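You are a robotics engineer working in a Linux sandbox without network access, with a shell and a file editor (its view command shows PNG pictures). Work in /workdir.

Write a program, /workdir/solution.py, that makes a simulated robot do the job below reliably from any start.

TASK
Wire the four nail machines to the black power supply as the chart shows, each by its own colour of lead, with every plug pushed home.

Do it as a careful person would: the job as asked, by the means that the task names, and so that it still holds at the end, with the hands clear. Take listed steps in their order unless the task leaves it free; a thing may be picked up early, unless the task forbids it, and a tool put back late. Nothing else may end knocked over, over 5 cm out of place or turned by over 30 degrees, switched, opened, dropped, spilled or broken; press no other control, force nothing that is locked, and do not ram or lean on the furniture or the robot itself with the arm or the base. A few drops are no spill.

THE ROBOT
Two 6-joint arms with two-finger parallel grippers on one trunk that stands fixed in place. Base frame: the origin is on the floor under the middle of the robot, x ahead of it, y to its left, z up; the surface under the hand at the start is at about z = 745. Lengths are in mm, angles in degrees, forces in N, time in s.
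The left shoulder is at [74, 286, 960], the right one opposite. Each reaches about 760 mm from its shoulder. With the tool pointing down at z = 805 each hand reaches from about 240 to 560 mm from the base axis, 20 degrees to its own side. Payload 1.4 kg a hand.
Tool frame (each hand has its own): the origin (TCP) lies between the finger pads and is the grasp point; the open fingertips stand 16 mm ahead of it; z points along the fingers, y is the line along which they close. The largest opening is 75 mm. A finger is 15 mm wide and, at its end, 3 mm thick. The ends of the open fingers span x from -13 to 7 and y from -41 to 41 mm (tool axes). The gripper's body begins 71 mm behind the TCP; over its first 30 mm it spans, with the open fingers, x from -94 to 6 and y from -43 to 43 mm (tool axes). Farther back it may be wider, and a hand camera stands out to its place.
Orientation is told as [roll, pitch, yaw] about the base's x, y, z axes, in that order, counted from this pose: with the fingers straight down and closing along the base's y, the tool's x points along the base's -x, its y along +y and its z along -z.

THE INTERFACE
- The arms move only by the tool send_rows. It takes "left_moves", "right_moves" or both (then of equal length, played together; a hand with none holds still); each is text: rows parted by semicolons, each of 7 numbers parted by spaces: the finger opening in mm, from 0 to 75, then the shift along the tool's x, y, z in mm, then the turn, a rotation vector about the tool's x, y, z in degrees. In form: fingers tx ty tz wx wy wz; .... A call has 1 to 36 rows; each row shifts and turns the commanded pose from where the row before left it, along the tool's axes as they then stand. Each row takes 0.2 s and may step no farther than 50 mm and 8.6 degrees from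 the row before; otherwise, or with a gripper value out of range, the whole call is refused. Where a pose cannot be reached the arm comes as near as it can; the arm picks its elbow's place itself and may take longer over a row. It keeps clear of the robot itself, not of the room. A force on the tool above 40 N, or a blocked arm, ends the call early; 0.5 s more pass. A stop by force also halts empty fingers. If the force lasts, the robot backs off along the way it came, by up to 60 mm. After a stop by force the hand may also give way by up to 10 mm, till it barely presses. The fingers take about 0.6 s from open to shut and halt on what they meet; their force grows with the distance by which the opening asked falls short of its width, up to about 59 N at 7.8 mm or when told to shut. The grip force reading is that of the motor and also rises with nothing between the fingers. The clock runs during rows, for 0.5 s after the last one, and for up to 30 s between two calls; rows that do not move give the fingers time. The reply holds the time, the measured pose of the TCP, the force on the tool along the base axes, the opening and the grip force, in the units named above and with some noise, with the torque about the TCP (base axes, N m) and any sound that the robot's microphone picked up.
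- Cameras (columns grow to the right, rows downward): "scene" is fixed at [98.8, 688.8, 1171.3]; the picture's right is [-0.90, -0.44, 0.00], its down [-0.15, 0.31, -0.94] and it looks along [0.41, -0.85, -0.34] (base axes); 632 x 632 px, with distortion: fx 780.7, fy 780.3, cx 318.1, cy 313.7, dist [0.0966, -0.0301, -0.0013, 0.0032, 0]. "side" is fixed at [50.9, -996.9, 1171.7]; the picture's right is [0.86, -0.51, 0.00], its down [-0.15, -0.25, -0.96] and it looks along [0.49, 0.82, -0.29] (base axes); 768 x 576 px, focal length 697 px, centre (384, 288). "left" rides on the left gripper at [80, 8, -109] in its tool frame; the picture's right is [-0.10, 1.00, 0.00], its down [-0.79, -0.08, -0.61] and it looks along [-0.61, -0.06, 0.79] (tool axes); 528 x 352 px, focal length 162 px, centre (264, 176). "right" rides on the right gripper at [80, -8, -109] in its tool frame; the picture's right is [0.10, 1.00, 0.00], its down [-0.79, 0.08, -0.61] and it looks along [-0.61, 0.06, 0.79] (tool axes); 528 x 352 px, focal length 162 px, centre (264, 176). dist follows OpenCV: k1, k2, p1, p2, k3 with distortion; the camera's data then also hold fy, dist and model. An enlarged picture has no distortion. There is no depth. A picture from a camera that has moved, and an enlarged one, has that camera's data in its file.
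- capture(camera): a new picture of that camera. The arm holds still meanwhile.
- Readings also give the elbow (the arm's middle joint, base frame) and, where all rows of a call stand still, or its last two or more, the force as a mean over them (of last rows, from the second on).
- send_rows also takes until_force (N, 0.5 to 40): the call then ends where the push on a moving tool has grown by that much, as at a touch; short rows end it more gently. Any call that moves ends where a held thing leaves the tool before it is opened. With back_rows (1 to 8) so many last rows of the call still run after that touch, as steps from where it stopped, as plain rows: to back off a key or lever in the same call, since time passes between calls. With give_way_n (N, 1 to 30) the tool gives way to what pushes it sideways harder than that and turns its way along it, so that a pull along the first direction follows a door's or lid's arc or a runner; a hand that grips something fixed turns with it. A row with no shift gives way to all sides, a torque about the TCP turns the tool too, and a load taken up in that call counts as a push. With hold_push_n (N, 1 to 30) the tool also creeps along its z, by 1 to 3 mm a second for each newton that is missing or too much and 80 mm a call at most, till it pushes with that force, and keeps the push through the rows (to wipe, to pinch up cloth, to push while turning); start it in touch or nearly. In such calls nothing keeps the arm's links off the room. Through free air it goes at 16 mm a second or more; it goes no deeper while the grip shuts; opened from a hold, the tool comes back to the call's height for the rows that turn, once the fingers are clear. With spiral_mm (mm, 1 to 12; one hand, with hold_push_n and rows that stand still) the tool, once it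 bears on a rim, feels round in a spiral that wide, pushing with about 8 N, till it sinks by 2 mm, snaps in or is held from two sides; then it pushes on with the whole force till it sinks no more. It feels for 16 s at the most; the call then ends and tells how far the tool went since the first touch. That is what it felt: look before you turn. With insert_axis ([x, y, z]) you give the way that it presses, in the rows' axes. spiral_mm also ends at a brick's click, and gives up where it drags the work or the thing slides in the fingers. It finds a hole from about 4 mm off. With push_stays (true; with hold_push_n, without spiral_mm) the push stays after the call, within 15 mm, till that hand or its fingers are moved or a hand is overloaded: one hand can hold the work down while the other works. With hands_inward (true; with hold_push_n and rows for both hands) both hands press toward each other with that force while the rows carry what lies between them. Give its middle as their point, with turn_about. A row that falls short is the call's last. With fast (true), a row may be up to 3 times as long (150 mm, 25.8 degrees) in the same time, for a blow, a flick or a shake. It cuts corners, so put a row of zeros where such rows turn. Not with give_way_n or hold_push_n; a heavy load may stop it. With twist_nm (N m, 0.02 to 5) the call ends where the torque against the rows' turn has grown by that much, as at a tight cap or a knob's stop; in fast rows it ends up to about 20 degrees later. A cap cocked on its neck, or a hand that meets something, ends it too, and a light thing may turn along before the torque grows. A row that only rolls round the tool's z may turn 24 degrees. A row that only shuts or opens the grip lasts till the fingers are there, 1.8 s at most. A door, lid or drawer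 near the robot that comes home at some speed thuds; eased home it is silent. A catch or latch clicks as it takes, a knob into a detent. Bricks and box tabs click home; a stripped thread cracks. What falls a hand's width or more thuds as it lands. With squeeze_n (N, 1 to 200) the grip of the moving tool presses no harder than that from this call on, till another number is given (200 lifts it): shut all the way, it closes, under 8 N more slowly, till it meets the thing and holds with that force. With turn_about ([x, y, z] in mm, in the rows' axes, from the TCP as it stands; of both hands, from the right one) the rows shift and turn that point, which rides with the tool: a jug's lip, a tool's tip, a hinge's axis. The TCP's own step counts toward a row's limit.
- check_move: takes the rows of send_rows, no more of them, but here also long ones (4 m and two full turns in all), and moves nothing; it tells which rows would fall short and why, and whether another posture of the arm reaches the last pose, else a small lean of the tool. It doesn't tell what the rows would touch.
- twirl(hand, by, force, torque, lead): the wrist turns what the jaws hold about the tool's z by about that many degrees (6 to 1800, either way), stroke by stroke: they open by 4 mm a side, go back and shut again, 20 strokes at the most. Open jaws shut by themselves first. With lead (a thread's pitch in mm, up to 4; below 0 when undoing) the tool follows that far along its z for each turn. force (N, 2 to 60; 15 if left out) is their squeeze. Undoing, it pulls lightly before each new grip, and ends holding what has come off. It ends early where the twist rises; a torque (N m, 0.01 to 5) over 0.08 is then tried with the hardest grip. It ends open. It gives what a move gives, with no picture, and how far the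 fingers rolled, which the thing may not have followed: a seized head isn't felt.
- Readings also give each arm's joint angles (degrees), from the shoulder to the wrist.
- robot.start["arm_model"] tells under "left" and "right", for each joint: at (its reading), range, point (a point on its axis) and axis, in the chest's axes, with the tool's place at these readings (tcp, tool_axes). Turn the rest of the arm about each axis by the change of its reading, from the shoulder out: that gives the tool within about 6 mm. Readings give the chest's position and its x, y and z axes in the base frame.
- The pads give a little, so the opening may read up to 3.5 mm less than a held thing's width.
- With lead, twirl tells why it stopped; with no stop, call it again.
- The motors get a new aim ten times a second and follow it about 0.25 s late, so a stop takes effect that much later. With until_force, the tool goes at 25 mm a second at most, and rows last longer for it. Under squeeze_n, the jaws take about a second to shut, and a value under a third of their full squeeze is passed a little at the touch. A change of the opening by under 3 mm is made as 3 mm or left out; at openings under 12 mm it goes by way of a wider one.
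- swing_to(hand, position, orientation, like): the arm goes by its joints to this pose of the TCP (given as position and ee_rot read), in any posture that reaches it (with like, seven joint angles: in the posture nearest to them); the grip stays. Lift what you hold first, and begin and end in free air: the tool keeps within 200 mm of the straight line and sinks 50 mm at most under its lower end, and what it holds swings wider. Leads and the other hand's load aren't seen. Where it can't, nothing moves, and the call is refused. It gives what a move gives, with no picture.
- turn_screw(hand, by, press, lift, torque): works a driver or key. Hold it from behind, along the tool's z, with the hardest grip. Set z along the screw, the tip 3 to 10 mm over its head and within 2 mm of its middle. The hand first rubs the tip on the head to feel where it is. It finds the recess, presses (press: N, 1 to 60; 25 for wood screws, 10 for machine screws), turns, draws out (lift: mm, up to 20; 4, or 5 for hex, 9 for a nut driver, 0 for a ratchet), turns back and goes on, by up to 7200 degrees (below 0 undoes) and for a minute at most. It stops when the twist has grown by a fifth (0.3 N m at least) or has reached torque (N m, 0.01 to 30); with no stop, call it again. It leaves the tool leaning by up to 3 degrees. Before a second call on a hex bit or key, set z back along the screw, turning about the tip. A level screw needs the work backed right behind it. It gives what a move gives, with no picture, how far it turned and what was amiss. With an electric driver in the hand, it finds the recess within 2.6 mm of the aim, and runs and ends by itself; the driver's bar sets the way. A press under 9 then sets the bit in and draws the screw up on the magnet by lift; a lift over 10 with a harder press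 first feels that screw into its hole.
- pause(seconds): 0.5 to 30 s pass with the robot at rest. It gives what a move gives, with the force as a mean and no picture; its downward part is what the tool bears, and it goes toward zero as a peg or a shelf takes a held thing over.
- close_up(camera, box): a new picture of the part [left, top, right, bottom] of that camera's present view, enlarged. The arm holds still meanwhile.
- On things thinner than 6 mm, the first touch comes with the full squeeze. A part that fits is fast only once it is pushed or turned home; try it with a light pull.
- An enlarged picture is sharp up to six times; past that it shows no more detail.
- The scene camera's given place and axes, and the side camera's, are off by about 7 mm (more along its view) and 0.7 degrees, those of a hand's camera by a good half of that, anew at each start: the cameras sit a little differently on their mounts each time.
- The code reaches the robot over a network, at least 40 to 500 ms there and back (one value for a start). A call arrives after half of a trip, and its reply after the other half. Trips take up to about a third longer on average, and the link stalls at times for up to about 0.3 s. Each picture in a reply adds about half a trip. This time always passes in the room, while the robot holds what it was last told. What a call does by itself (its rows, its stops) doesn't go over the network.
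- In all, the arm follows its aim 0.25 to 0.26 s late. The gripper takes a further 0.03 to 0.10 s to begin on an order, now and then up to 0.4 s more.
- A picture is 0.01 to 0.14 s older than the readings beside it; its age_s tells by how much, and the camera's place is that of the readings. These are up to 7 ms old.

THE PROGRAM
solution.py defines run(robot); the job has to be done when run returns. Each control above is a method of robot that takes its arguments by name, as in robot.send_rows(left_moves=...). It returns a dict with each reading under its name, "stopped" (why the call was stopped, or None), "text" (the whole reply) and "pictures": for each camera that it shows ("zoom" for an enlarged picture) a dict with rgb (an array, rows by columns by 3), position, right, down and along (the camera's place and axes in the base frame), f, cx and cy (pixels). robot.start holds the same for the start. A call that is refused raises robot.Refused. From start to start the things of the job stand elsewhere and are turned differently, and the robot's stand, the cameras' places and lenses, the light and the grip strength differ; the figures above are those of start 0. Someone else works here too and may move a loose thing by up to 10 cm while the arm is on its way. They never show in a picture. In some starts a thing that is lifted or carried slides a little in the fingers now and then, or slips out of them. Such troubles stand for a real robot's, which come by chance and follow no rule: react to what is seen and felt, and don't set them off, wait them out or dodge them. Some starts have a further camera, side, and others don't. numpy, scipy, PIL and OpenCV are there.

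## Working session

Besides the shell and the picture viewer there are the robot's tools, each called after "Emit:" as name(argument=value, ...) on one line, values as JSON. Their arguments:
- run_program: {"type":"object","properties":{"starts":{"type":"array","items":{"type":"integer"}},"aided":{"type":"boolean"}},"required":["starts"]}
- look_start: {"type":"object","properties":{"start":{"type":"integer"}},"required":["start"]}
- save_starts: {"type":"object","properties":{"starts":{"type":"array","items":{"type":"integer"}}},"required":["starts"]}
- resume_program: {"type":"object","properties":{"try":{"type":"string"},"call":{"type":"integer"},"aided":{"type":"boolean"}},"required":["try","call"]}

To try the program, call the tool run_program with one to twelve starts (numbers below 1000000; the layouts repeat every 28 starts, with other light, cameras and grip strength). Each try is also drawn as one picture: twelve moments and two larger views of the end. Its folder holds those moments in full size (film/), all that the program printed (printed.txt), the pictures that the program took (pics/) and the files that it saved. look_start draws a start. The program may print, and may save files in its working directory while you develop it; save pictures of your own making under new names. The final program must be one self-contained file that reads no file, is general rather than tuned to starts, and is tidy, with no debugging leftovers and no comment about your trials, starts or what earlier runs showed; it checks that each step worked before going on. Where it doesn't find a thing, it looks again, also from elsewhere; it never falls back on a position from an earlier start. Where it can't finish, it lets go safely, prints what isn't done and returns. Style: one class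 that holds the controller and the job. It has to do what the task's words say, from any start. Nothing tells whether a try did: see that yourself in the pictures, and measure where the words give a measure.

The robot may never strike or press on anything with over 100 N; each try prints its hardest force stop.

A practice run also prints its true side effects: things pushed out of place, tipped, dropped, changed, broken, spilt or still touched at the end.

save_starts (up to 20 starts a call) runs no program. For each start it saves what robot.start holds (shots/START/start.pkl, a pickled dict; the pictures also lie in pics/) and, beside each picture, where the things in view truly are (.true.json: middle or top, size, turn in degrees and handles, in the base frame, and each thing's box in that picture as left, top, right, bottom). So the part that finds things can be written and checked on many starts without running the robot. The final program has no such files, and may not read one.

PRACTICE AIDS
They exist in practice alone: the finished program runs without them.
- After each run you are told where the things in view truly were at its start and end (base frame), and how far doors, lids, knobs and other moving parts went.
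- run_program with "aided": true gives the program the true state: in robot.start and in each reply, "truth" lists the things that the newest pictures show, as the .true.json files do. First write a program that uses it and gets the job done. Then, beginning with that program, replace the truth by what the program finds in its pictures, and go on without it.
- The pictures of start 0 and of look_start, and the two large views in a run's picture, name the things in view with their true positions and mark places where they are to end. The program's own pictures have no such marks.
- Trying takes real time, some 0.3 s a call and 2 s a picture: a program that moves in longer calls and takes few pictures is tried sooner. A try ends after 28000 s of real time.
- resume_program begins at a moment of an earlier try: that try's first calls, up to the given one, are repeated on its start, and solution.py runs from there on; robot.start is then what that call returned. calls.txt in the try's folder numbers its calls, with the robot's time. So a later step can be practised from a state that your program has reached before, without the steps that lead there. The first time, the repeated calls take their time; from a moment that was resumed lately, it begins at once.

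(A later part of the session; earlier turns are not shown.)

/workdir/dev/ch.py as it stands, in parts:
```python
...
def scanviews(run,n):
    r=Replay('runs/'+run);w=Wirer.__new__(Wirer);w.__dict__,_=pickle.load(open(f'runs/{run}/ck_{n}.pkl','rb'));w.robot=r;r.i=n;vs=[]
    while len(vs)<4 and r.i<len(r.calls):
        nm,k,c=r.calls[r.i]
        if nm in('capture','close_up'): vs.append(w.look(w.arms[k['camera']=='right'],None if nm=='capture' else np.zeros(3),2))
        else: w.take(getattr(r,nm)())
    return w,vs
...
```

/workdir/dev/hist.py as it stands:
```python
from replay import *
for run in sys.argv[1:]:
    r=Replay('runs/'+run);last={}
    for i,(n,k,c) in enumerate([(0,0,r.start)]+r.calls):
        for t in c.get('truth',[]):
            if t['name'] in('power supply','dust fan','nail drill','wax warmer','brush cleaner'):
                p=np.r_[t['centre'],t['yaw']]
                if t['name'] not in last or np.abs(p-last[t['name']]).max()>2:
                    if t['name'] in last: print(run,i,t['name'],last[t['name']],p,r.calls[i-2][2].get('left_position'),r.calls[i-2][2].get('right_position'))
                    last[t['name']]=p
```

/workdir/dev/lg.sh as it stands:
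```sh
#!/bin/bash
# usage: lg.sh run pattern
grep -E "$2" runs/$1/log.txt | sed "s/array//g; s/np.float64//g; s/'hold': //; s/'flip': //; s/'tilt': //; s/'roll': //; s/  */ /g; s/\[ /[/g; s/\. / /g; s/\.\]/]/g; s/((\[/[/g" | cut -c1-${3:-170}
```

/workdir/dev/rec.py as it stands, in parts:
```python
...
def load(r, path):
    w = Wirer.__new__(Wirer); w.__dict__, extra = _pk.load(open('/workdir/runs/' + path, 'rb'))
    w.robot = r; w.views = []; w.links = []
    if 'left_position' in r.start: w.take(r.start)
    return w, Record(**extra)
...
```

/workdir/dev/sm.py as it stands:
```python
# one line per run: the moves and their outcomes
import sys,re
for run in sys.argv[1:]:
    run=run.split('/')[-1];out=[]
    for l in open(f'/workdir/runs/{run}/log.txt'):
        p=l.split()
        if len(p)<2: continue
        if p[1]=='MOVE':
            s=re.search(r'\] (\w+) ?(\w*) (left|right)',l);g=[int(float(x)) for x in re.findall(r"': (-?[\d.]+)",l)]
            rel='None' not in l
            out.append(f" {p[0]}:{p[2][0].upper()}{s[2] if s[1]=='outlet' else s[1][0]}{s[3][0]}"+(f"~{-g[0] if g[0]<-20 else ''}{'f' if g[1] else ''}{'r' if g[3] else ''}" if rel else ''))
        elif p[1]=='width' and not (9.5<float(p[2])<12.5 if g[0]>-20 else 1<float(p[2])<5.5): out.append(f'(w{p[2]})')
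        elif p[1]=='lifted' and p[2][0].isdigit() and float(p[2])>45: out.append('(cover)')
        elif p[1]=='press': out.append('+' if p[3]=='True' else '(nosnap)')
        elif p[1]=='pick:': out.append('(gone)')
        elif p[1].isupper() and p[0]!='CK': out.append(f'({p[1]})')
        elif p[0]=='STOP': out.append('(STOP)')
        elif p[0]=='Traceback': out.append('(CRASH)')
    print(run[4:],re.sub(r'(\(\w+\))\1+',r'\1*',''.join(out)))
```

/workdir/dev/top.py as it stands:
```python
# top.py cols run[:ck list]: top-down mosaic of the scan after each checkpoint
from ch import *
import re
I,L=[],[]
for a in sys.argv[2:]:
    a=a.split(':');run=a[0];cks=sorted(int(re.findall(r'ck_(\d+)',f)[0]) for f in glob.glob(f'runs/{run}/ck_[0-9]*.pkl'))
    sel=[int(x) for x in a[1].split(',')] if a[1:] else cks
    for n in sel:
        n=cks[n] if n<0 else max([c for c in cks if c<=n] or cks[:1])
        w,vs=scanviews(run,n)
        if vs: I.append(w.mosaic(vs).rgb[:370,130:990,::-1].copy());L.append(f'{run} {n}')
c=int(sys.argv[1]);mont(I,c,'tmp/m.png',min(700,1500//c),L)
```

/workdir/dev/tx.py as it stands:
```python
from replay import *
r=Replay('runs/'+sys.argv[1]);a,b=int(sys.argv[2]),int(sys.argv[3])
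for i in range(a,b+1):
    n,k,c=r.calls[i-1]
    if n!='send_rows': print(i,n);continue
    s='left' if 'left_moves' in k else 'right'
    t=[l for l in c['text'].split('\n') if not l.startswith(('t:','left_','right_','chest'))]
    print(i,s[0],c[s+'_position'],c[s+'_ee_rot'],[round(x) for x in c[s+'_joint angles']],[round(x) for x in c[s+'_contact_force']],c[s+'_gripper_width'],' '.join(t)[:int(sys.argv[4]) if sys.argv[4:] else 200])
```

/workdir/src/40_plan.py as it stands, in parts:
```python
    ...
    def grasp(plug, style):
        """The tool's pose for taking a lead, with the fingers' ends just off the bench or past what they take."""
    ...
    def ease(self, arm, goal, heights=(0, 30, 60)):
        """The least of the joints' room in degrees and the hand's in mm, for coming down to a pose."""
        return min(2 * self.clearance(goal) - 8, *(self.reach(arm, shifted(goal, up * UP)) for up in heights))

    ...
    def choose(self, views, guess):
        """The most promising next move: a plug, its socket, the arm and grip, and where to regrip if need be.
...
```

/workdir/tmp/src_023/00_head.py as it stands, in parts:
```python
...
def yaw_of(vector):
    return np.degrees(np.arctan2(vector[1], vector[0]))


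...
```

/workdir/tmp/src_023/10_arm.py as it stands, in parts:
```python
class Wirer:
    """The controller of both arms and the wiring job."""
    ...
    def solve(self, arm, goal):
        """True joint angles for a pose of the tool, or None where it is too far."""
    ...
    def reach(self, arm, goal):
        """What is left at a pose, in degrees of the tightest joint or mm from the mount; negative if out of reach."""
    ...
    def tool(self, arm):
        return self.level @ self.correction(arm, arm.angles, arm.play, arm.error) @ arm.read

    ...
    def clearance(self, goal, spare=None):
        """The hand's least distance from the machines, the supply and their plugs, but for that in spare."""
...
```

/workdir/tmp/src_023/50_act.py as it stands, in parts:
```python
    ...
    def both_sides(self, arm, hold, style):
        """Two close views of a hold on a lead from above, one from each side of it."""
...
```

Emit:
run_program(starts=[29,53,32,33,34,35,36,37,38,39,40,42], aided=true)

```text
start 29: the program ran to its end; ended at 991 s after 834 calls; force stops 0; side effects: none; picture: runs/023_start29/film.png
truly, at the start (base frame, mm): red lead middle [465.0, 220.0, 749.0]; red plug middle [383.0, 375.0, 751.0], turned -159.0 degrees; red plug middle [428.0, 380.0, 751.0], turned 128.0 degrees; green lead middle [122.0, 564.0, 747.0]; green plug middle [209.0, 417.0, 751.0], turned 178.0 degrees; green plug middle [244.0, 445.0, 751.0], turned -142.0 degrees; yellow lead middle [209.0, 603.0, 747.0]; yellow plug middle [302.0, 461.0, 751.0], turned 45.0 degrees; yellow plug middle [336.0, 491.0, 751.0], turned -146.0 degrees; blue lead middle [490.0, 137.0, 747.0]; blue plug middle [390.0, 277.0, 751.0], turned -159.0 degrees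; blue plug middle [432.0, 289.0, 751.0], turned 10.0 degrees; dust fan middle [322.0, 619.0, 779.0], turned -43.0 degrees; wax warmer middle [607.0, 353.0, 796.0], turned -43.0 degrees
truly, at the end (base frame, mm): red lead middle [326.0, 455.0, 768.0]; red plug middle [173.0, 678.0, 779.0], turned 134.0 degrees; red plug middle [512.0, 444.0, 779.0], turned 107.0 degrees; green lead middle [341.0, 370.0, 759.0]; green plug middle [481.0, 473.0, 779.0], turned -130.0 degrees; green plug middle [287.0, 565.0, 779.0], turned 150.0 degrees; yellow lead middle [388.0, 338.0, 757.0]; yellow plug middle [450.0, 502.0, 779.0], turned 168.0 degrees; yellow plug middle [567.0, 311.0, 779.0], turned -44.0 degrees; blue lead middle [459.0, 328.0, 767.0]; blue plug middle [419.0, 530.0, 779.0], turned -40.0 degrees; blue plug middle [676.0, 209.0, 779.0], turned -44.0 degrees; dust fan middle [321.0, 613.0, 779.0], turned -36.0 degrees; nail drill middle [213.0, 722.0, 791.0], turned -43.0 degrees; power supply middle [551.0, 579.0, 779.0], turned -43.0 degrees; wax warmer middle [608.0, 355.0, 796.0], turned -43.0 degrees

start 53: the program ran to its end; ended at 857 s after 657 calls; force stops 0; side effects: none; picture: runs/023_start53/film.png
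truly, at the start (base frame, mm): red lead middle [435.0, -184.0, 747.0]; red plug middle [361.0, -36.0, 751.0], turned -152.0 degrees; red plug middle [401.0, -15.0, 751.0], turned 30.0 degrees; green lead middle [334.0, 330.0, 748.0]; green plug middle [327.0, 160.0, 751.0], turned 112.0 degrees; green plug middle [373.0, 164.0, 751.0], turned -162.0 degrees; yellow lead middle [376.0, 247.0, 747.0]; yellow plug middle [425.0, 84.0, 751.0], turned 31.0 degrees; yellow plug middle [466.0, 102.0, 751.0], turned -169.0 degrees; blue lead middle [269.0, -310.0, 688.0]; blue plug middle [324.0, -173.0, 751.0], turned -35.0 degrees; blue plug middle [357.0, -207.0, 751.0], turned -39.0 degrees; wax warmer middle [573.0, -215.0, 796.0], turned -88.0 degrees; dust fan middle [560.0, 175.0, 779.0], turned -88.0 degrees; brush cleaner middle [579.0, -365.0, 797.0], turned -88.0 degrees; nail drill middle [554.0, 325.0, 791.0], turned -88.0 degrees
truly, at the end (base frame, mm): red lead middle [405.0, 95.0, 759.0]; red plug middle [496.0, 323.0, 779.0], turned -85.0 degrees; red plug middle [570.0, -84.0, 779.0], turned -33.0 degrees; green lead middle [378.0, 48.0, 757.0]; green plug middle [569.0, -41.0, 779.0], turned 97.0 degrees; green plug middle [501.0, 173.0, 779.0], turned -102.0 degrees; yellow lead middle [384.0, -85.0, 758.0]; yellow plug middle [515.0, -217.0, 779.0], turned -92.0 degrees; yellow plug middle [567.0, 0.0, 779.0], turned -137.0 degrees; blue lead middle [417.0, -158.0, 761.0]; blue plug middle [566.0, 42.0, 779.0], turned -87.0 degrees; blue plug middle [520.0, -366.0, 779.0], turned -89.0 degrees; gel polish bottle middle [398.0, -636.0, 780.0], turned -88.0 degrees; gel polish bottle middle [463.0, -634.0, 780.0], turned -88.0 degrees; brush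 cleaner middle [580.0, -365.0, 797.0], turned -88.0 degrees; nail drill middle [555.0, 325.0, 791.0], turned -88.0 degrees

start 32: the program ran to its end; ended at 1042 s after 789 calls; force stops 0; side effects: none; picture: runs/023_start32/film.png
truly, at the start (base frame, mm): red lead middle [379.0, -214.0, 747.0]; red plug middle [423.0, -48.0, 751.0], turned 159.0 degrees; red plug middle [463.0, -68.0, 751.0], turned -7.0 degrees; green lead middle [298.0, 158.0, 746.0]; green plug middle [335.0, -8.0, 751.0], turned -160.0 degrees; green plug middle [377.0, 8.0, 751.0], turned -160.0 degrees; yellow lead middle [414.0, 284.0, 747.0]; yellow plug middle [418.0, 114.0, 751.0], turned 14.0 degrees; yellow plug middle [462.0, 121.0, 751.0], turned -178.0 degrees; blue lead middle [325.0, -304.0, 748.0]; blue plug middle [352.0, -136.0, 751.0], turned -17.0 degrees; blue plug middle [396.0, -150.0, 751.0], turned -19.0 degrees; wax warmer middle [573.0, -215.0, 796.0], turned -88.0 degrees; dust fan middle [560.0, 175.0, 779.0], turned -88.0 degrees; brush cleaner middle [579.0, -365.0, 797.0], turned -88.0 degrees; nail drill middle [554.0, 325.0, 791.0], turned -88.0 degrees
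truly, at the end (base frame, mm): red lead middle [422.0, 75.0, 765.0]; red plug middle [496.0, 323.0, 779.0], turned -90.0 degrees; red plug middle [569.0, -83.0, 779.0], turned -25.0 degrees; green lead middle [387.0, 20.0, 757.0]; green plug middle [568.0, -41.0, 779.0], turned -89.0 degrees; green plug middle [501.0, 173.0, 779.0], turned -91.0 degrees; yellow lead middle [407.0, -47.0, 759.0]; yellow plug middle [514.0, -216.0, 779.0], turned -91.0 degrees; yellow plug middle [567.0, 1.0, 779.0], turned -138.0 degrees; blue lead middle [414.0, -150.0, 758.0]; blue plug middle [565.0, 43.0, 779.0], turned -68.0 degrees; blue plug middle [519.0, -366.0, 779.0], turned -85.0 degrees; gel polish bottle middle [398.0, -636.0, 780.0], turned -88.0 degrees; nail drill middle [555.0, 325.0, 791.0], turned -88.0 degrees; gel polish bottle middle [463.0, -634.0, 780.0], turned -88.0 degrees; gel polish bottle middle [401.0, -701.0, 780.0], turned -88.0 degrees

start 33: the program ran to its end; ended at 1170 s after 657 calls; force stops 0; side effects: none; picture: runs/023_start33/film.png
truly, at the start (base frame, mm): red lead middle [386.0, -214.0, 748.0]; red plug middle [414.0, -45.0, 751.0], turned 173.0 degrees; red plug middle [454.0, -61.0, 751.0], turned 169.0 degrees; green lead middle [322.0, 368.0, 748.0]; green plug middle [294.0, 201.0, 751.0], turned -121.0 degrees; green plug middle [339.0, 199.0, 751.0], turned 174.0 degrees; yellow lead middle [287.0, 178.0, 747.0]; yellow plug middle [321.0, 12.0, 751.0], turned 23.0 degrees; yellow plug middle [363.0, 27.0, 751.0], turned -169.0 degrees; blue lead middle [356.0, -260.0, 749.0]; blue plug middle [313.0, -84.0, 751.0], turned 25.0 degrees; blue plug middle [361.0, -104.0, 751.0], turned 5.0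 degrees; dust fan middle [524.0, 210.0, 779.0], turned -88.0 degrees; wax warmer middle [538.0, -180.0, 796.0], turned -88.0 degrees; nail drill middle [519.0, 360.0, 791.0], turned -88.0 degrees; brush cleaner middle [543.0, -329.0, 797.0], turned -88.0 degrees
truly, at the end (base frame, mm): red lead middle [368.0, 132.0, 760.0]; red plug middle [459.0, 358.0, 779.0], turned -87.0 degrees; red plug middle [535.0, -48.0, 779.0], turned -44.0 degrees; green lead middle [342.0, 85.0, 756.0]; green plug middle [533.0, -6.0, 779.0], turned -92.0 degrees; green plug middle [464.0, 209.0, 779.0], turned -110.0 degrees; yellow lead middle [349.0, -48.0, 757.0]; yellow plug middle [480.0, -181.0, 779.0], turned 95.0 degrees; yellow plug middle [532.0, 36.0, 779.0], turned 101.0 degrees; blue lead middle [377.0, -120.0, 756.0]; blue plug middle [531.0, 78.0, 779.0], turned -86.0 degrees; blue plug middle [484.0, -332.0, 779.0], turned -84.0 degrees; gel polish bottle middle [363.0, -601.0, 780.0], turned -88.0 degrees; gel polish bottle middle [428.0, -599.0, 780.0], turned -88.0 degrees; nail drill middle [519.0, 360.0, 791.0], turned -88.0 degrees; gel polish bottle middle [365.0, -666.0, 780.0], turned -88.0 degrees

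start 34: the program ran to its end; ended at 1071 s after 741 calls; force stops 0; side effects: none; picture: runs/023_start34/film.png
truly, at the start (base frame, mm): red lead middle [394.0, -345.0, 747.0]; red plug middle [343.0, -182.0, 751.0], turned 156.0 degrees; red plug middle [385.0, -199.0, 751.0], turned -19.0 degrees; green lead middle [373.0, 55.0, 747.0]; green plug middle [335.0, -110.0, 751.0], turned 134.0 degrees; green plug middle [380.0, -114.0, 751.0], turned 172.0 degrees; yellow lead middle [435.0, 139.0, 748.0]; yellow plug middle [419.0, -17.0, 751.0], turned -18.0 degrees; yellow plug middle [461.0, -32.0, 751.0], turned 156.0 degrees; blue lead middle [316.0, -438.0, 747.0]; blue plug middle [307.0, -268.0, 751.0], turned 170.0 degrees; blue plug middle [352.0, -272.0, 751.0], turned -1.0 degrees; dust fan middle [524.0, 69.0, 779.0], turned -88.0 degrees; wax warmer middle [538.0, -321.0, 796.0], turned -88.0 degrees; nail drill middle [519.0, 219.0, 791.0], turned -88.0 degrees; brush cleaner middle [543.0, -471.0, 797.0], turned -88.0 degrees
truly, at the end (base frame, mm): red lead middle [380.0, -24.0, 758.0]; red plug middle [460.0, 216.0, 779.0], turned 91.0 degrees; red plug middle [535.0, -189.0, 779.0], turned -46.0 degrees; green lead middle [346.0, -70.0, 755.0]; green plug middle [534.0, -147.0, 779.0], turned 97.0 degrees; green plug middle [465.0, 67.0, 779.0], turned -83.0 degrees; yellow lead middle [387.0, -135.0, 759.0]; yellow plug middle [477.0, -323.0, 779.0], turned -91.0 degrees; yellow plug middle [532.0, -105.0, 779.0], turned 93.0 degrees; blue lead middle [379.0, -264.0, 756.0]; blue plug middle [531.0, -64.0, 778.0], turned -85.0 degrees; blue plug middle [484.0, -473.0, 779.0], turned -80.0 degrees;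 brush cleaner middle [544.0, -471.0, 797.0], turned -88.0 degrees; wax warmer middle [537.0, -321.0, 796.0], turned -88.0 degrees; nail drill middle [520.0, 219.0, 791.0], turned -88.0 degrees; gel polish bottle middle [363.0, -742.0, 780.0], turned -88.0 degrees

start 35: the program ran to its end; ended at 1043 s after 695 calls; force stops 0; side effects: none; picture: runs/023_start35/film.png
truly, at the start (base frame, mm): red lead middle [479.0, -263.0, 747.0]; red plug middle [423.0, -103.0, 751.0], turned -171.0 degrees; red plug middle [467.0, -94.0, 751.0], turned 16.0 degrees; green lead middle [382.0, 201.0, 747.0]; green plug middle [373.0, 51.0, 751.0], turned -23.0 degrees; green plug middle [413.0, 32.0, 751.0], turned 152.0 degrees; yellow lead middle [426.0, 271.0, 747.0]; yellow plug middle [433.0, 101.0, 751.0], turned 14.0 degrees; yellow plug middle [477.0, 109.0, 751.0], turned 179.0 degrees; blue lead middle [366.0, -357.0, 747.0]; blue plug middle [346.0, -189.0, 751.0], turned 176.0 degrees; blue plug middle [390.0, -189.0, 751.0], turned 8.0 degrees; wax warmer middle [573.0, -215.0, 796.0], turned -88.0 degrees; nail drill middle [554.0, 325.0, 791.0], turned -88.0 degrees; brush cleaner middle [579.0, -365.0, 797.0], turned -88.0 degrees
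truly, at the end (base frame, mm): red lead middle [418.0, 78.0, 761.0]; red plug middle [495.0, 323.0, 779.0], turned -90.0 degrees; red plug middle [570.0, -83.0, 779.0], turned -54.0 degrees; green lead middle [389.0, 10.0, 756.0]; green plug middle [569.0, -41.0, 779.0], turned -115.0 degrees; green plug middle [501.0, 172.0, 779.0], turned -104.0 degrees; yellow lead middle [391.0, -65.0, 757.0]; yellow plug middle [515.0, -216.0, 779.0], turned -92.0 degrees; yellow plug middle [567.0, 1.0, 779.0], turned -137.0 degrees; blue lead middle [412.0, -151.0, 757.0]; blue plug middle [566.0, 43.0, 779.0], turned -87.0 degrees; blue plug middle [520.0, -367.0, 779.0], turned -73.0 degrees; gel polish bottle middle [398.0, -636.0, 780.0], turned -88.0 degrees; gel polish bottle middle [463.0, -634.0, 780.0], turned -88.0 degrees; nail drill middle [555.0, 325.0, 791.0], turned -88.0 degrees; brush cleaner middle [580.0, -365.0, 797.0], turned -88.0 degrees

start 36: the program ran to its end; ended at 1152 s after 868 calls; force stops 0; side effects: none; picture: runs/023_start36/film.png
truly, at the start (base frame, mm): red lead middle [415.0, -272.0, 747.0]; red plug middle [412.0, -130.0, 751.0], turned -149.0 degrees; red plug middle [449.0, -105.0, 751.0], turned 36.0 degrees; green lead middle [252.0, 141.0, 747.0]; green plug middle [306.0, -20.0, 751.0], turned -154.0 degrees; green plug middle [347.0, 0.0, 751.0], turned -155.0 degrees; yellow lead middle [342.0, 266.0, 747.0]; yellow plug middle [352.0, 96.0, 751.0], turned 16.0 degrees; yellow plug middle [396.0, 105.0, 751.0], turned -177.0 degrees; blue lead middle [347.0, -249.0, 747.0]; blue plug middle [310.0, -108.0, 751.0], turned -143.0 degrees; blue plug middle [344.0, -79.0, 751.0], turned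 45.0 degrees; dust fan middle [489.0, 175.0, 779.0], turned -88.0 degrees; wax warmer middle [503.0, -215.0, 796.0], turned -88.0 degrees; nail drill middle [484.0, 325.0, 791.0], turned -88.0 degrees; power supply middle [621.0, -16.0, 779.0], turned -88.0 degrees
truly, at the end (base frame, mm): red lead middle [350.0, 106.0, 762.0]; red plug middle [500.0, -84.0, 779.0], turned -82.0 degrees; red plug middle [424.0, 323.0, 779.0], turned -91.0 degrees; green lead middle [308.0, 41.0, 756.0]; green plug middle [498.0, -42.0, 779.0], turned -94.0 degrees; green plug middle [429.0, 173.0, 779.0], turned -90.0 degrees; yellow lead middle [313.0, -84.0, 758.0]; yellow plug middle [442.0, -217.0, 779.0], turned -94.0 degrees; yellow plug middle [496.0, 0.0, 779.0], turned 111.0 degrees; blue lead middle [344.0, -150.0, 756.0]; blue plug middle [494.0, 41.0, 779.0], turned 66.0 degrees; blue plug middle [448.0, -367.0, 779.0], turned 33.0 degrees; brush cleaner middle [507.0, -365.0, 797.0], turned -88.0 degrees; gel polish bottle middle [327.0, -636.0, 780.0], turned -88.0 degrees; nail drill middle [483.0, 325.0, 791.0], turned -88.0 degrees; gel polish bottle middle [392.0, -634.0, 780.0], turned -88.0 degrees

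start 37: the program ran to its end; ended at 1109 s after 693 calls; force stops 0; side effects: none; picture: runs/023_start37/film.png
truly, at the start (base frame, mm): red lead middle [394.0, -161.0, 748.0]; red plug middle [398.0, 8.0, 751.0], turned -5.0 degrees; red plug middle [441.0, 3.0, 751.0], turned -6.0 degrees; green lead middle [349.0, 265.0, 747.0]; green plug middle [336.0, 96.0, 751.0], turned 143.0 degrees; green plug middle [381.0, 98.0, 751.0], turned -176.0 degrees; yellow lead middle [459.0, 224.0, 747.0]; yellow plug middle [467.0, 62.0, 751.0], turned 0.0 degrees; yellow plug middle [512.0, 60.0, 751.0], turned 174.0 degrees; blue lead middle [449.0, -284.0, 747.0]; blue plug middle [414.0, -119.0, 751.0], turned 171.0 degrees; blue plug middle [462.0, -114.0, 751.0], turned 12.0 degrees; dust fan middle [560.0, 175.0, 779.0], turned -88.0 degrees; wax warmer middle [573.0, -215.0, 796.0], turned -88.0 degrees; nail drill middle [554.0, 325.0, 791.0], turned -88.0 degrees; brush cleaner middle [579.0, -365.0, 797.0], turned -88.0 degrees
truly, at the end (base frame, mm): red lead middle [407.0, 102.0, 756.0]; red plug middle [496.0, 322.0, 779.0], turned 59.0 degrees; red plug middle [570.0, -84.0, 779.0], turned 84.0 degrees; green lead middle [380.0, 37.0, 755.0]; green plug middle [569.0, -42.0, 779.0], turned -165.0 degrees; green plug middle [501.0, 173.0, 779.0], turned -108.0 degrees; yellow lead middle [406.0, -80.0, 759.0]; yellow plug middle [567.0, 0.0, 779.0], turned 121.0 degrees; yellow plug middle [515.0, -217.0, 779.0], turned -86.0 degrees; blue lead middle [413.0, -159.0, 757.0]; blue plug middle [565.0, 42.0, 779.0], turned -36.0 degrees; blue plug middle [520.0, -366.0, 779.0], turned -63.0 degrees; gel polish bottle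 middle [398.0, -636.0, 780.0], turned -88.0 degrees; gel polish bottle middle [463.0, -634.0, 780.0], turned -88.0 degrees; nail drill middle [555.0, 325.0, 791.0], turned -88.0 degrees; brush cleaner middle [579.0, -364.0, 797.0], turned -88.0 degrees

start 38: the program ran to its end; ended at 1171 s after 792 calls; force stops 0; side effects: none; picture: runs/023_start38/film.png
truly, at the start (base frame, mm): red lead middle [460.0, -166.0, 747.0]; red plug middle [418.0, -8.0, 751.0], turned -160.0 degrees; red plug middle [460.0, 7.0, 751.0], turned 22.0 degrees; green lead middle [313.0, 220.0, 747.0]; green plug middle [364.0, 58.0, 751.0], turned -155.0 degrees; green plug middle [405.0, 77.0, 751.0], turned -155.0 degrees; yellow lead middle [448.0, 304.0, 747.0]; yellow plug middle [429.0, 143.0, 751.0], turned -11.0 degrees; yellow plug middle [473.0, 133.0, 751.0], turned 164.0 degrees; blue lead middle [386.0, -241.0, 747.0]; blue plug middle [352.0, -75.0, 751.0], turned 178.0 degrees; blue plug middle [396.0, -72.0, 751.0], turned 14.0 degrees; wax warmer middle [573.0, -144.0, 796.0], turned -88.0 degrees; dust fan middle [560.0, 246.0, 779.0], turned -88.0 degrees; brush cleaner middle [579.0, -294.0, 797.0], turned -88.0 degrees
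truly, at the end (base frame, mm): red lead middle [435.0, 154.0, 770.0]; red plug middle [570.0, -13.0, 779.0], turned 71.0 degrees; red plug middle [496.0, 393.0, 779.0], turned -87.0 degrees; green lead middle [376.0, 114.0, 761.0]; green plug middle [568.0, 29.0, 779.0], turned -89.0 degrees; green plug middle [499.0, 244.0, 779.0], turned -95.0 degrees; yellow lead middle [406.0, 9.0, 757.0]; yellow plug middle [567.0, 71.0, 779.0], turned -170.0 degrees; yellow plug middle [515.0, -145.0, 779.0], turned 93.0 degrees; blue lead middle [414.0, -67.0, 762.0]; blue plug middle [565.0, 113.0, 779.0], turned -86.0 degrees; blue plug middle [518.0, -295.0, 779.0], turned -56.0 degrees; gel polish bottle middle [398.0, -566.0, 780.0], turned -88.0 degrees; gel polish bottle middle [463.0, -563.0, 780.0], turned -88.0 degrees; gel polish bottle middle [400.0, -631.0, 780.0], turned -88.0 degrees; gel polish bottle middle [465.0, -628.0, 780.0], turned -88.0 degrees

start 39: the program ran to its end; ended at 1203 s after 920 calls; force stops 0; side effects: none; picture: runs/023_start39/film.png
truly, at the start (base frame, mm): red lead middle [293.0, -188.0, 747.0]; red plug middle [361.0, -32.0, 751.0], turned -31.0 degrees; red plug middle [399.0, -55.0, 751.0], turned -31.0 degrees; green lead middle [325.0, 228.0, 747.0]; green plug middle [308.0, 59.0, 751.0], turned 145.0 degrees; green plug middle [353.0, 60.0, 751.0], turned 179.0 degrees; yellow lead middle [408.0, 212.0, 747.0]; yellow plug middle [386.0, 50.0, 751.0], turned -10.0 degrees; yellow plug middle [430.0, 40.0, 751.0], turned 167.0 degrees; blue lead middle [417.0, -302.0, 747.0]; blue plug middle [400.0, -156.0, 751.0], turned -153.0 degrees; blue plug middle [438.0, -133.0, 751.0], turned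 36.0 degrees; dust fan middle [524.0, 140.0, 779.0], turned -88.0 degrees; wax warmer middle [538.0, -250.0, 796.0], turned -88.0 degrees; nail drill middle [519.0, 290.0, 791.0], turned -88.0 degrees; brush cleaner middle [543.0, -400.0, 797.0], turned -88.0 degrees
truly, at the end (base frame, mm): red lead middle [373.0, 56.0, 760.0]; red plug middle [460.0, 287.0, 779.0], turned -87.0 degrees; red plug middle [535.0, -119.0, 779.0], turned -81.0 degrees; green lead middle [342.0, 5.0, 757.0]; green plug middle [532.0, -77.0, 778.0], turned 104.0 degrees; green plug middle [466.0, 137.0, 779.0], turned -140.0 degrees; yellow lead middle [434.0, -114.0, 765.0]; yellow plug middle [532.0, -35.0, 779.0], turned -139.0 degrees; yellow plug middle [479.0, -252.0, 779.0], turned 93.0 degrees; blue lead middle [412.0, -196.0, 760.0]; blue plug middle [485.0, -401.0, 779.0], turned -29.0 degrees; blue plug middle [530.0, 6.0, 779.0], turned 92.0 degrees; brush cleaner middle [544.0, -400.0, 797.0], turned -88.0 degrees; gel polish bottle middle [363.0, -671.0, 780.0], turned -88.0 degrees; nail drill middle [520.0, 290.0, 791.0], turned -88.0 degrees; gel polish bottle middle [428.0, -669.0, 780.0], turned -88.0 degrees

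start 40: the program ran to its end; ended at 1209 s after 736 calls; force stops 0; side effects: none; picture: runs/023_start40/film.png
truly, at the start (base frame, mm): red lead middle [441.0, -282.0, 747.0]; red plug middle [395.0, -118.0, 751.0], turned -172.0 degrees; red plug middle [439.0, -111.0, 751.0], turned 13.0 degrees; green lead middle [294.0, 248.0, 747.0]; green plug middle [298.0, 78.0, 751.0], turned 144.0 degrees; green plug middle [342.0, 85.0, 751.0], turned -173.0 degrees; yellow lead middle [364.0, 105.0, 747.0]; yellow plug middle [341.0, -61.0, 751.0], turned 42.0 degrees; yellow plug middle [376.0, -33.0, 751.0], turned -146.0 degrees; blue lead middle [375.0, -376.0, 747.0]; blue plug middle [326.0, -234.0, 751.0], turned -144.0 degrees; blue plug middle [361.0, -205.0, 751.0], turned 44.0 degrees; wax warmer middle [538.0, -250.0, 796.0], turned -88.0 degrees; dust fan middle [524.0, 140.0, 779.0], turned -88.0 degrees; nail drill middle [519.0, 290.0, 791.0], turned -88.0 degrees; brush cleaner middle [543.0, -400.0, 797.0], turned -88.0 degrees
truly, at the end (base frame, mm): red lead middle [370.0, 68.0, 758.0]; red plug middle [460.0, 287.0, 779.0], turned -81.0 degrees; red plug middle [535.0, -119.0, 779.0], turned -38.0 degrees; green lead middle [343.0, 11.0, 755.0]; green plug middle [533.0, -77.0, 779.0], turned 137.0 degrees; green plug middle [465.0, 138.0, 779.0], turned 103.0 degrees; yellow lead middle [366.0, -88.0, 761.0]; yellow plug middle [480.0, -252.0, 779.0], turned -88.0 degrees; yellow plug middle [532.0, -35.0, 779.0], turned -120.0 degrees; blue lead middle [383.0, -182.0, 758.0]; blue plug middle [529.0, 6.0, 779.0], turned -84.0 degrees; blue plug middle [483.0, -402.0, 779.0], turned 77.0 degrees; brush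 cleaner middle [544.0, -400.0, 797.0], turned -88.0 degrees; gel polish bottle middle [363.0, -671.0, 780.0], turned -88.0 degrees; nail drill middle [520.0, 290.0, 791.0], turned -88.0 degrees; gel polish bottle middle [428.0, -669.0, 780.0], turned -88.0 degrees

start 42: the program ran to its end; ended at 1151 s after 757 calls; force stops 0; side effects: none; picture: runs/023_start42/film.png
truly, at the start (base frame, mm): red lead middle [463.0, -320.0, 747.0]; red plug middle [414.0, -177.0, 751.0], turned -143.0 degrees; red plug middle [448.0, -149.0, 751.0], turned 43.0 degrees; green lead middle [239.0, 74.0, 723.0]; green plug middle [312.0, -74.0, 751.0], turned -138.0 degrees; green plug middle [347.0, -45.0, 751.0], turned -141.0 degrees; yellow lead middle [395.0, 191.0, 747.0]; yellow plug middle [361.0, 25.0, 751.0], turned 0.0 degrees; yellow plug middle [405.0, 22.0, 751.0], turned 166.0 degrees; blue lead middle [274.0, -402.0, 742.0]; blue plug middle [304.0, -235.0, 751.0], turned -19.0 degrees; blue plug middle [346.0, -250.0, 751.0], turned -19.0 degrees; wax warmer middle [538.0, -250.0, 796.0], turned -88.0 degrees; dust fan middle [524.0, 140.0, 779.0], turned -88.0 degrees; nail drill middle [519.0, 289.0, 791.0], turned -88.0 degrees; brush cleaner middle [543.0, -400.0, 797.0], turned -88.0 degrees
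truly, at the end (base frame, mm): red lead middle [414.0, 76.0, 777.0]; red plug middle [534.0, -118.0, 779.0], turned -88.0 degrees; red plug middle [459.0, 287.0, 779.0], turned 84.0 degrees; green lead middle [343.0, 13.0, 758.0]; green plug middle [533.0, -76.0, 779.0], turned -89.0 degrees; green plug middle [465.0, 139.0, 779.0], turned -89.0 degrees; yellow lead middle [349.0, -117.0, 758.0]; yellow plug middle [479.0, -252.0, 779.0], turned -101.0 degrees; yellow plug middle [531.0, -34.0, 779.0], turned -128.0 degrees; blue lead middle [379.0, -194.0, 758.0]; blue plug middle [530.0, 7.0, 779.0], turned -87.0 degrees; blue plug middle [485.0, -402.0, 779.0], turned -88.0 degrees; brush cleaner middle [544.0, -400.0, 797.0], turned -88.0 degrees; gel polish bottle middle [363.0, -672.0, 780.0], turned -88.0 degrees; nail drill middle [518.0, 290.0, 791.0], turned -88.0 degrees; gel polish bottle middle [428.0, -669.0, 780.0], turned -88.0 degrees
```

```bash
cd /workdir && export OMP_NUM_THREADS=1 OPENBLAS_NUM_THREADS=1 && python3 dev/sm.py runs/023_* | cut -c1-420; cat runs/023_*/printed.txt | head; cat > dev/home.py <<'E'
# home.py RUN...: plug depth relative to its machine, from the last truth of each
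import pickle,sys,numpy as np
for run in sys.argv[1:]:
    start,calls=pickle.load(open(run+'/rec.pkl','rb'))
    M={};P={}
    for nm,k,c in calls:
        if nm not in('close_up','capture'): continue
        T=c.get('truth',[])
        for t in T:
            if t['name'] in('dust fan','wax warmer','nail drill','brush cleaner','power supply'): M.setdefault(t['name'],[]).append(t)
        for t in T:
            if t['name'].endswith('plug') and abs(t['centre'][2]-779)<3:
                own={'red':'nail drill','green':'dust fan','yellow':'wax warmer','blue':'brush cleaner'}[t['name'].split()[0]]
                for m in T:
                    if m['name'] in(own,'power supply'):
                        d=np.array(m['centre'])-t['centre'];a=np.radians(m['yaw']+90)
                        if np.linalg.norm(d[:2])<(150 if m['name']!=own else 80): P[t['name'][0]+m['name'][0]]=round(float(abs(d[0]*np.cos(a)+d[1]*np.sin(a))),1)
    print(run[5:],dict(sorted(P.items(),key=lambda e:e[0][::-1])),'moved',{n[0]:(round(float(np.linalg.norm(np.array(L[-1]['centre'])-L[0]['centre']))),round(L[-1]['yaw']-L[0]['yaw'])) for n,L in M.items() if np.linalg.norm(np.array(L[-1]['centre'])-L[0]['centre'])>2.5})
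E
python3 dev/home.py runs/023_* | tr -d "'" | cut -c1-200
```

```text
start29  83:Gdl+ 132:Bbl+ 189:R4l~ 224:R4l+ 278:Y2l~ 316:Y2l+ 371:G3l~ 410:G3l+ 469:Ywl(cover) 503:Ywl(cover) 538:Rnl+ 606:B1l+ 661:Ywl~65 708:Ywl~65 756:Ywl+(NOTAGAIN)
start32  90:Bbr+ 154:Gdl+ 208:R4r+ 266:Y2l+ 322:G3l+ 384:Ywl~(cover) 419:Ywl~100 477:Ywr+ 540:B1r~80 592:B1r+ 648:Rnr~120 717:Rnl+
start33  93:Bbr+ 156:Gdl+ 210:B1r+ 273:R4r+ 327:Ywl+ 398:Y2l+ 455:G3l+ 530:Rnl~ 574:Rnl+
start34  90:Gdl+ 145:Bbr+ 206:R4r+ 261:G3l+ 318:B1r+ 376:Rnr~80 426:Rnl(nosnap)+ 518:Ywl~ 560:Ywr+ 622:Y2l~r 664:Y2l+
start35  90:Bbr+ 148:R4r+ 204:Y2l+ 259:Gdl+ 321:G3l+ 376:B1r+ 455:Ywl~65 507:Ywr+ 577:Rnr~ 622:Rnl+
start36  90:Gdl+ 149:Bbr~ 191:Bbr+ 256:G3l+ 318:B1r+ 378:Y2l+ 434:Ywr+ 503:R4r~r 551:R4r+ 605:Rnr~50r(w0.0) 634:Rnl~80fr(SHORT)*(w0.0) 672:Rnl~65fr(SHORT)* 696:Rnl~80fr(SHORT)* 754:Rnr~ 794:Rnl+
start37  90:Bbr+ 147:Gdl+ 202:R4r+ 258:G3l+ 319:Rnr~65 379:Rnl+ 441:B1r+ 497:Y2l+ 562:Ywl~r 609:Ywr+
start38  90:Bbr+ 147:Gdl+ 207:R4r~ 246:R4r+ 314:Y2l~ 353:Y2l+ 414:Ywl+ 475:B1r+ 544:Rnr~65 602:Rnl+ 671:G3l~50 717:G3l+
start39  93:Gdl+ 143:Bbr~r 183:Bbr+ 242:Y2l~ 282:Y2l+ 337:R4r+ 397:G3l+ 463:B1r~65 511:B1r+ 573:Ywl~65(cover) 616:Rnl~65(cover) 658:Ywl~(cover) 694:Rnr~ 734:Rnl+ 790:Ywl~50f 836:Ywr+
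start40  90:R4r+ 147:Bbr~ 188:Bbr+ 247:Gdl+ 306:Y2l+ 361:G3l+ 419:Rnr~ 461:Rnl+ 530:B1r+ 600:Ywl~120 663:Ywr+
start42  90:Bbr+ 149:Gdl+ 206:Y2l+ 264:B1r+ 330:G3l+ 387:Ywl~ 427:Ywr+ 487:R4r~f 528:R4r~ 571:R4l+ 626:Rnr~50f 676:Rnl+
start53  90:R4r+ 146:Bbr+ 203:B1r+ 274:Gdl+ 335:Y2l+ 393:Ywr+ 470:G3l+ 530:Rnr~ 575:Rnl+
023_start29 {bb: 59.4, gd: 58.8, rn: 59.5, bp: 125.9, gp: 125.3, rp: 125.3, yp: 125.2, yw: 60.1} moved {d: (6, 7)}
023_start32 {bb: 60.0, gd: 59.0, rn: 59.0, bp: 124.9, gp: 124.8, rp: 125.3, yp: 124.4, yw: 59.0} moved {}
023_start33 {bb: 59.0, gd: 60.0, rn: 60.0, bp: 123.9, gp: 124.8, rp: 124.3, yp: 124.4, yw: 59.0} moved {}
023_start34 {bb: 60.0, gd: 60.0, rn: 60.1, bp: 123.9, gp: 123.8, rp: 124.3, yp: 124.3, yw: 60.0} moved {}
023_start35 {bb: 60.0, gd: 59.1, rn: 60.0, bp: 123.9, gp: 123.8, rp: 124.3, yp: 124.3, yw: 59.0} moved {}
023_start36 {bb: 59.0, gd: 59.0, rn: 59.0, bp: 124.9, gp: 123.8, rp: 123.3, yp: 124.4, yw: 60.0} moved {}
023_start37 {bb: 59.0, gd: 59.0, rn: 59.1, bp: 124.9, gp: 123.8, rp: 124.3, yp: 124.4, yw: 59.0} moved {}
023_start38 {bb: 61.0, gd: 59.0, rn: 60.1, bp: 124.9, gp: 124.8, rp: 124.3, yp: 124.4, yw: 59.0} moved {}
023_start39 {bb: 59.0, gd: 59.1, rn: 60.1, bp: 124.9, gp: 125.8, rp: 124.3, yp: 124.4, yw: 60.0} moved {}
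023_start40 {bb: 61.0, gd: 60.0, rn: 60.1, bp: 125.9, gp: 124.8, rp: 124.3, yp: 124.4, yw: 59.0} moved {}
023_start42 {bb: 59.0, gd: 60.0, rn: 59.1, bp: 123.9, gp: 123.8, rp: 124.3, yp: 124.3, yw: 59.0} moved {}
023_start53 {bb: 60.0, gd: 59.0, rn: 59.0, bp: 123.9, gp: 123.8, rp: 124.3, yp: 124.4, yw: 59.0} moved {}
```

```bash
cd /workdir && export OMP_NUM_THREADS=1 OPENBLAS_NUM_THREADS=1 && dev/lg.sh 023_start36 "MOVE|seen|placed|pick|width|lifted|SHORT|STRAIN" 150 | awk '$1>=605 && $1<=795'; echo; dev/lg.sh 023_start34 "inspect|touch|press|withdraw" 170 | awk '$1>=426 && $1<=517'; echo; dev/lg.sh 023_start29 "review|AGAIN" 150; python3 dev/hist.py 023_start29 2>&1 | tail -8 | cut -c1-300; python3 dev/top.py 2 023_start36:605,696,754,-1 023_start39:573,790 2>&1 | tail -3
```

```text
605 seen red 437.0 -100.0 119 0.84 13:0.0 50:0.0 65:0.0 80:0.0 100:0.0 120:0.0c 145:0.3c
605 MOVE red [437 -100 5] nail drill right {-50, 0, 8, -18} 7.9 [413., -73., 6]), 0)
610 placed cable [-6.76 15.65 14.92] 0.92
612 pick cable 2.5 0.94
623 width 0.0 [2.59 0.23 -9.54] [-1.1 0.79 -3.78]
634 seen red 463.0 -77.0 108 0.9 13:0.0 50:0.0 65:0.0 80:0.0 100:0.0 120:0.0 145:0.0
634 MOVE red [463 -77 5] nail drill left {-80, 180, 8, -18} 9.9 [396., 54., 6]), 45)
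635 SHORT 10: joint 4 at its end (1 is at the shoulder); short by 8.0 mm and 3.0 degrees)
638 SHORT 1: joint 4 at its end (1 is at the shoulder); short by 17.0 mm and 6.0 degrees)
642 SHORT 1: joint 4 at its end (1 is at the shoulder); short by 6.0 mm and 4.0 degrees)
645 SHORT 1: joint 4 at its end (1 is at the shoulder); short by 7.0 mm and 3.0 degrees)
646 placed cable [-28.83 54.79 48.25] 0.36
650 pick cable -7.0 0.5
661 width 0.0 [1.35 1.07 -13.37] [0.75 -1.16 -1.58]
672 seen red 463.0 -76.0 108 0.93 13:0.0 50:0.0 65:0.0 80:0.0 100:0.0 120:0.0 145:0.0
672 MOVE red [463 -76 5] nail drill left {-65, 180, 8, -18} 10.6 [396., 41., 6]), 45)
674 SHORT 24: joint 4 at its end (1 is at the shoulder); short by 6.0 mm and 1.0 degrees)
677 SHORT 1: joint 4 at its end (1 is at the shoulder); short by 15.0 mm and 3.0 degrees)
681 SHORT 1: joint 4 at its end (1 is at the shoulder); short by 8.0 mm and 2.0 degrees)
684 SHORT 1: joint 4 at its end (1 is at the shoulder); short by 8.0 mm and 2.0 degrees)
685 placed cable [1.41 -1.42 0 ] 0.68
696 seen red 464.0 -77.0 108 0.94 13:0.0 50:0.0 65:0.0 80:0.0 100:0.0 120:0.0 145:0.0
696 MOVE red [464 -77 5] nail drill left {-80, 180, 8, -18} 15.1 [396., 54., 6]), 45)
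698 SHORT 25: joint 4 at its end (1 is at the shoulder); short by 18.0 mm and 3.0 degrees
701 SHORT 1: joint 4 at its end (1 is at the shoulder); short by 16.0 mm and 3.0 degrees)
705 SHORT 1: joint 4 at its end (1 is at the shoulder); short by 9.0 mm and 2.0 degrees)
708 SHORT 1: joint 4 at its end (1 is at the shoulder); short by 11.0 mm and 3.0 degrees)
709 placed cable [0 0 0] 0.75
713 pick cable -1.0 0.79
721 width 2.2 [0.67 -1.87 0.26] [-0.98 1.68 -7.24]
726 lifted 0.0
754 seen red 334.0 67.0 121 0.75 13:0.0 50:0.0 65:0.0 80:0.0 100:1.0 120:0.9 145:1.0
754 MOVE red [334 67 5] nail drill right {-13.0, 0, 35.0, 0} 3.8 [385., 89., 6]), -30)
758 placed [331.33 68 5.49] 126.0 -1.0 [1 1]
762 pick [330.4 68.57 4.32] 126.0 -1.0 [0.98 0.99]
770 width 10.9 [-0.58 -1.17 0.02] [-0.48 3.42 -0.75]
775 lifted 0.0
794 seen red 389.0 102.0 21 0.91 13:0.0 50:0.0 65:0.0 80:0.0 100:0.0 120:0.0 145:0.0
794 MOVE red [389 102 5] nail drill left {-13.0, 0, 35.0, 0} -0.6 None

467 inspect [-10.39 -0.84 23.92] [-0.76 0 0.65] [0.94] [(0.86, ([-0.05, 1.02, -0.22]))]
479 touch [-7.28 0.49 0.58] [1.5 -0.48 -0.66]
487 press 21.5 False [1.7 4.1 5.6 5.1 4.9 5.2 5.1 5.2] [-6.9 0.64 -2.02] 40.0
488 withdraw [1.92 0.26 2.36] 11.2
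491 inspect [-9.57 -0.78 22.8 ] [-0.75 0 0.66] [0.96] [(0.88, ([0.03, -0.62, -0.24]))]
503 touch [-7.9 -0.4 -0.36] [2.28 1.21 -0.85]
507 press 11 True [1.1 2.5 7.8 12.4] [3.3 0.06 -0.35] 20.0

803 review nail drill [0.71 -3.28 -0.05] [-0.02 0.02 -0.01] [0.92]
805 review dust fan [-4.35 -9.66 -3.27] [-0.13 0.09 -0.03] [1]
807 review outlet 1 [-0.04 -0.09 -0.08] [0 -0 -0.01] [1]
809 review outlet 2 [-0.55 0.11 -0.04] [0 -0 -0.01] [0.95]
811 review outlet 3 [0.65 0.27 -0.05] [0 -0.01 -0.08] [1]
813 review outlet 4 [0.05 -1.18 -0.07] [-0.02 0.01 -0.06] [1]
815 review wax warmer [0.14 -0.07 -0.11] [0.01 -0 -0.01] [0.93]
825 NOTAGAIN brush cleaner
023_start29 738 dust fan [322. 619. 779. -43.] [321. 614. 779. -37.] [405.0, 270.8, 852.8] [245.4, -419.9, 976.9]
```

View /workdir/tmp/m.png

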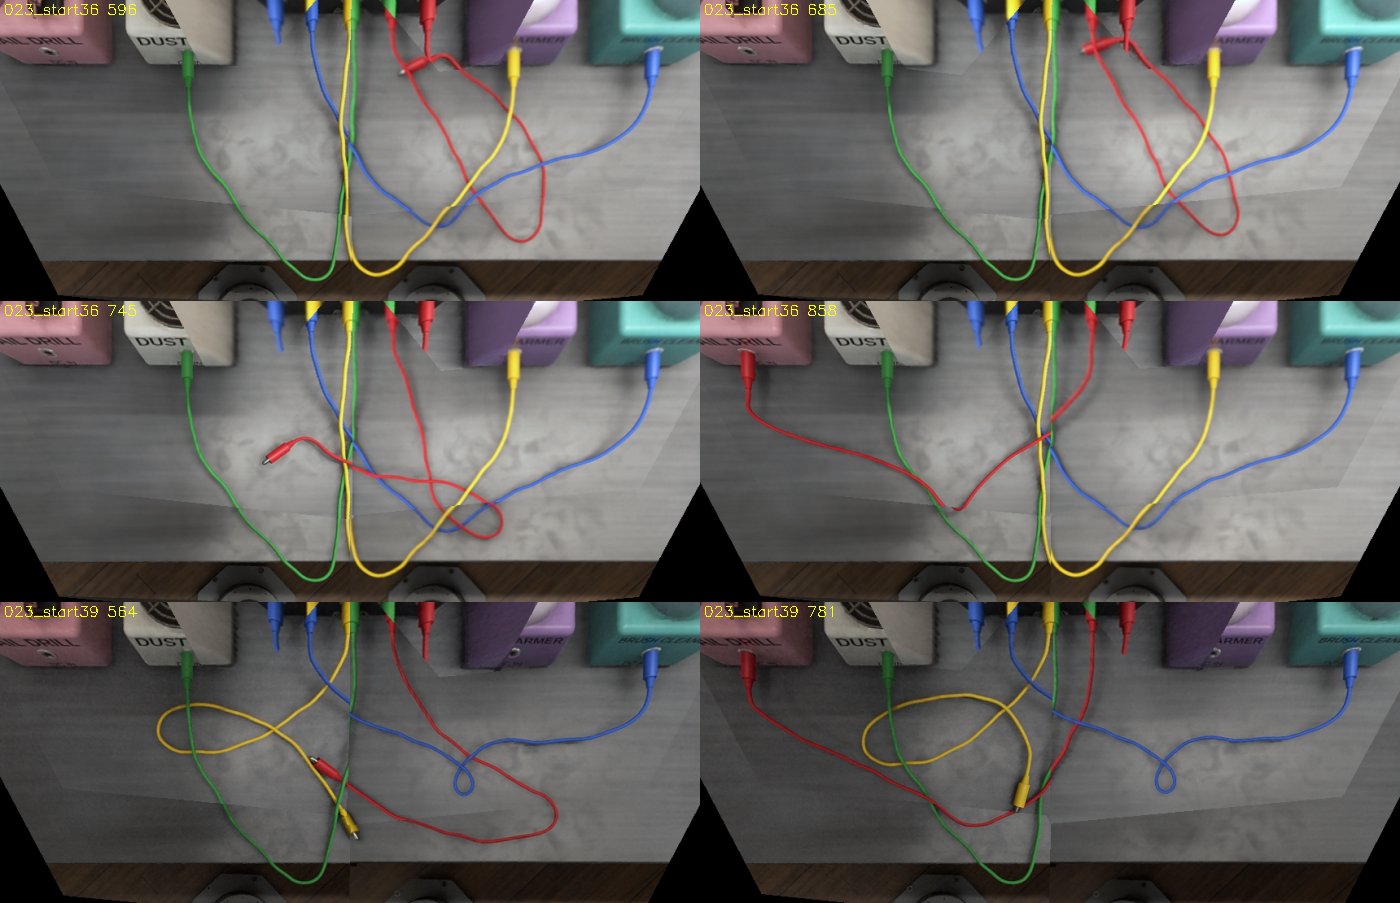

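```bash
cd /workdir && export OMP_NUM_THREADS=1 OPENBLAS_NUM_THREADS=1 && cat > dev/t29.py <<'E'
from ch import *
Wirer.log=lambda s,*a:None
w,vs=scanviews(sys.argv[1],int(sys.argv[2]));m=w.choose(vs,False);print(m.arm.name,vars(m.style),w.ease(m.arm,w.grasp(m.hold,m.style)),w.tool(m.arm)[:3,3])
def go(arm,goal): print('goal',goal[:3,3].round(),goal[:3,2],round(yaw_of(-goal[:3,0])),round(w.reach(arm,goal),1),round(w.clearance(goal),1),np.degrees(w.solve(arm,goal)) if w.solve(arm,goal) is not None else None)
w.go=go;w.look=lambda *a:None
w.both_sides(m.arm,m.hold,m.style)
print(np.degrees(m.arm.error[:6]))
E
python3 dev/t29.py 023_start36 685; python3 dev/tx.py 023_start36 697 709 2>&1 | cut -c1-220 | head -20
```

```text
left {'hold': -80, 'flip': 180, 'tilt': 8, 'roll': -18} 2.9162942056627195 [259.75 419.79 229.87]
goal [ 450. -206.  140.] [ 0.  0. -1.] -138 -90.0 18.0 None
goal [ 397. -146.  140.] [ 0.  0. -1.] -138 -90.0 56.1 None
[ 2.66 -0.02  0.43 -3.2   2.21  2.21]
697 r [275.7, -417.7, 979.1] [-2.3, -5.3, 2.5] [-24, -3, 0, 107, 70, 90, -27] [-1, 1, -1] 22.0 right joints allow a turn about the tool's z of: [150.0, -90.0]
698 l [403.2, -0.8, 911.3] [-2.9, -2.0, -96.9] [44, 56, 0, 38, 88, 87, -53] [10, -9, 3] 22.0 left hand out of reach, approached as far as the arm can: row 25 (row 25: joint 4 at its end (1 is at the shoulder); short by 1
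699 l [401.7, -1.6, 910.3] [-3.0, -1.8, -97.1] [45, 56, 0, 38, 88, 87, -53] [1, -1, 0] 22.0 left joints allow a turn about the tool's z of: [60.0, 0.0]
700 swing_to
701 l [402.7, -4.5, 910.0] [-2.6, -2.1, -97.7] [45, 56, 0, 37, 87, 87, -53] [-1, 2, 1] 22.0 left hand out of reach, approached as far as the arm can: row 1 (row 1: joint 4 at its end (1 is at the shoulder); short by 16.0
702 close_up
703 l [402.8, -4.3, 910.2] [-2.6, -2.1, -97.7] [45, 56, 0, 37, 88, 87, -53] [1, 1, 0] 22.0 left joints allow a turn about the tool's z of: [60.0, 0.0]
704 swing_to
705 l [403.0, -11.7, 910.1] [-2.3, -2.4, -100.0] [46, 58, 0, 34, 88, 87, -54] [10, -10, 3] 22.0 left hand out of reach, approached as far as the arm can: row 1 (row 1: joint 4 at its end (1 is at the shoulder); short by 
706 l [402.8, -10.9, 908.8] [-2.5, -2.3, -99.9] [46, 58, 0, 35, 88, 87, -55] [2, 0, 0] 22.0 left joints allow a turn about the tool's z of: [60.0, 0.0]
707 swing_to
708 l [401.5, -17.9, 907.2] [-2.1, -2.6, -102.7] [46, 58, 0, 34, 88, 87, -56] [-7, 8, -3] 22.0 left hand out of reach, approached as far as the arm can: row 1 (row 1: joint 4 at its end (1 is at the shoulder); short by 1
709 close_up
```

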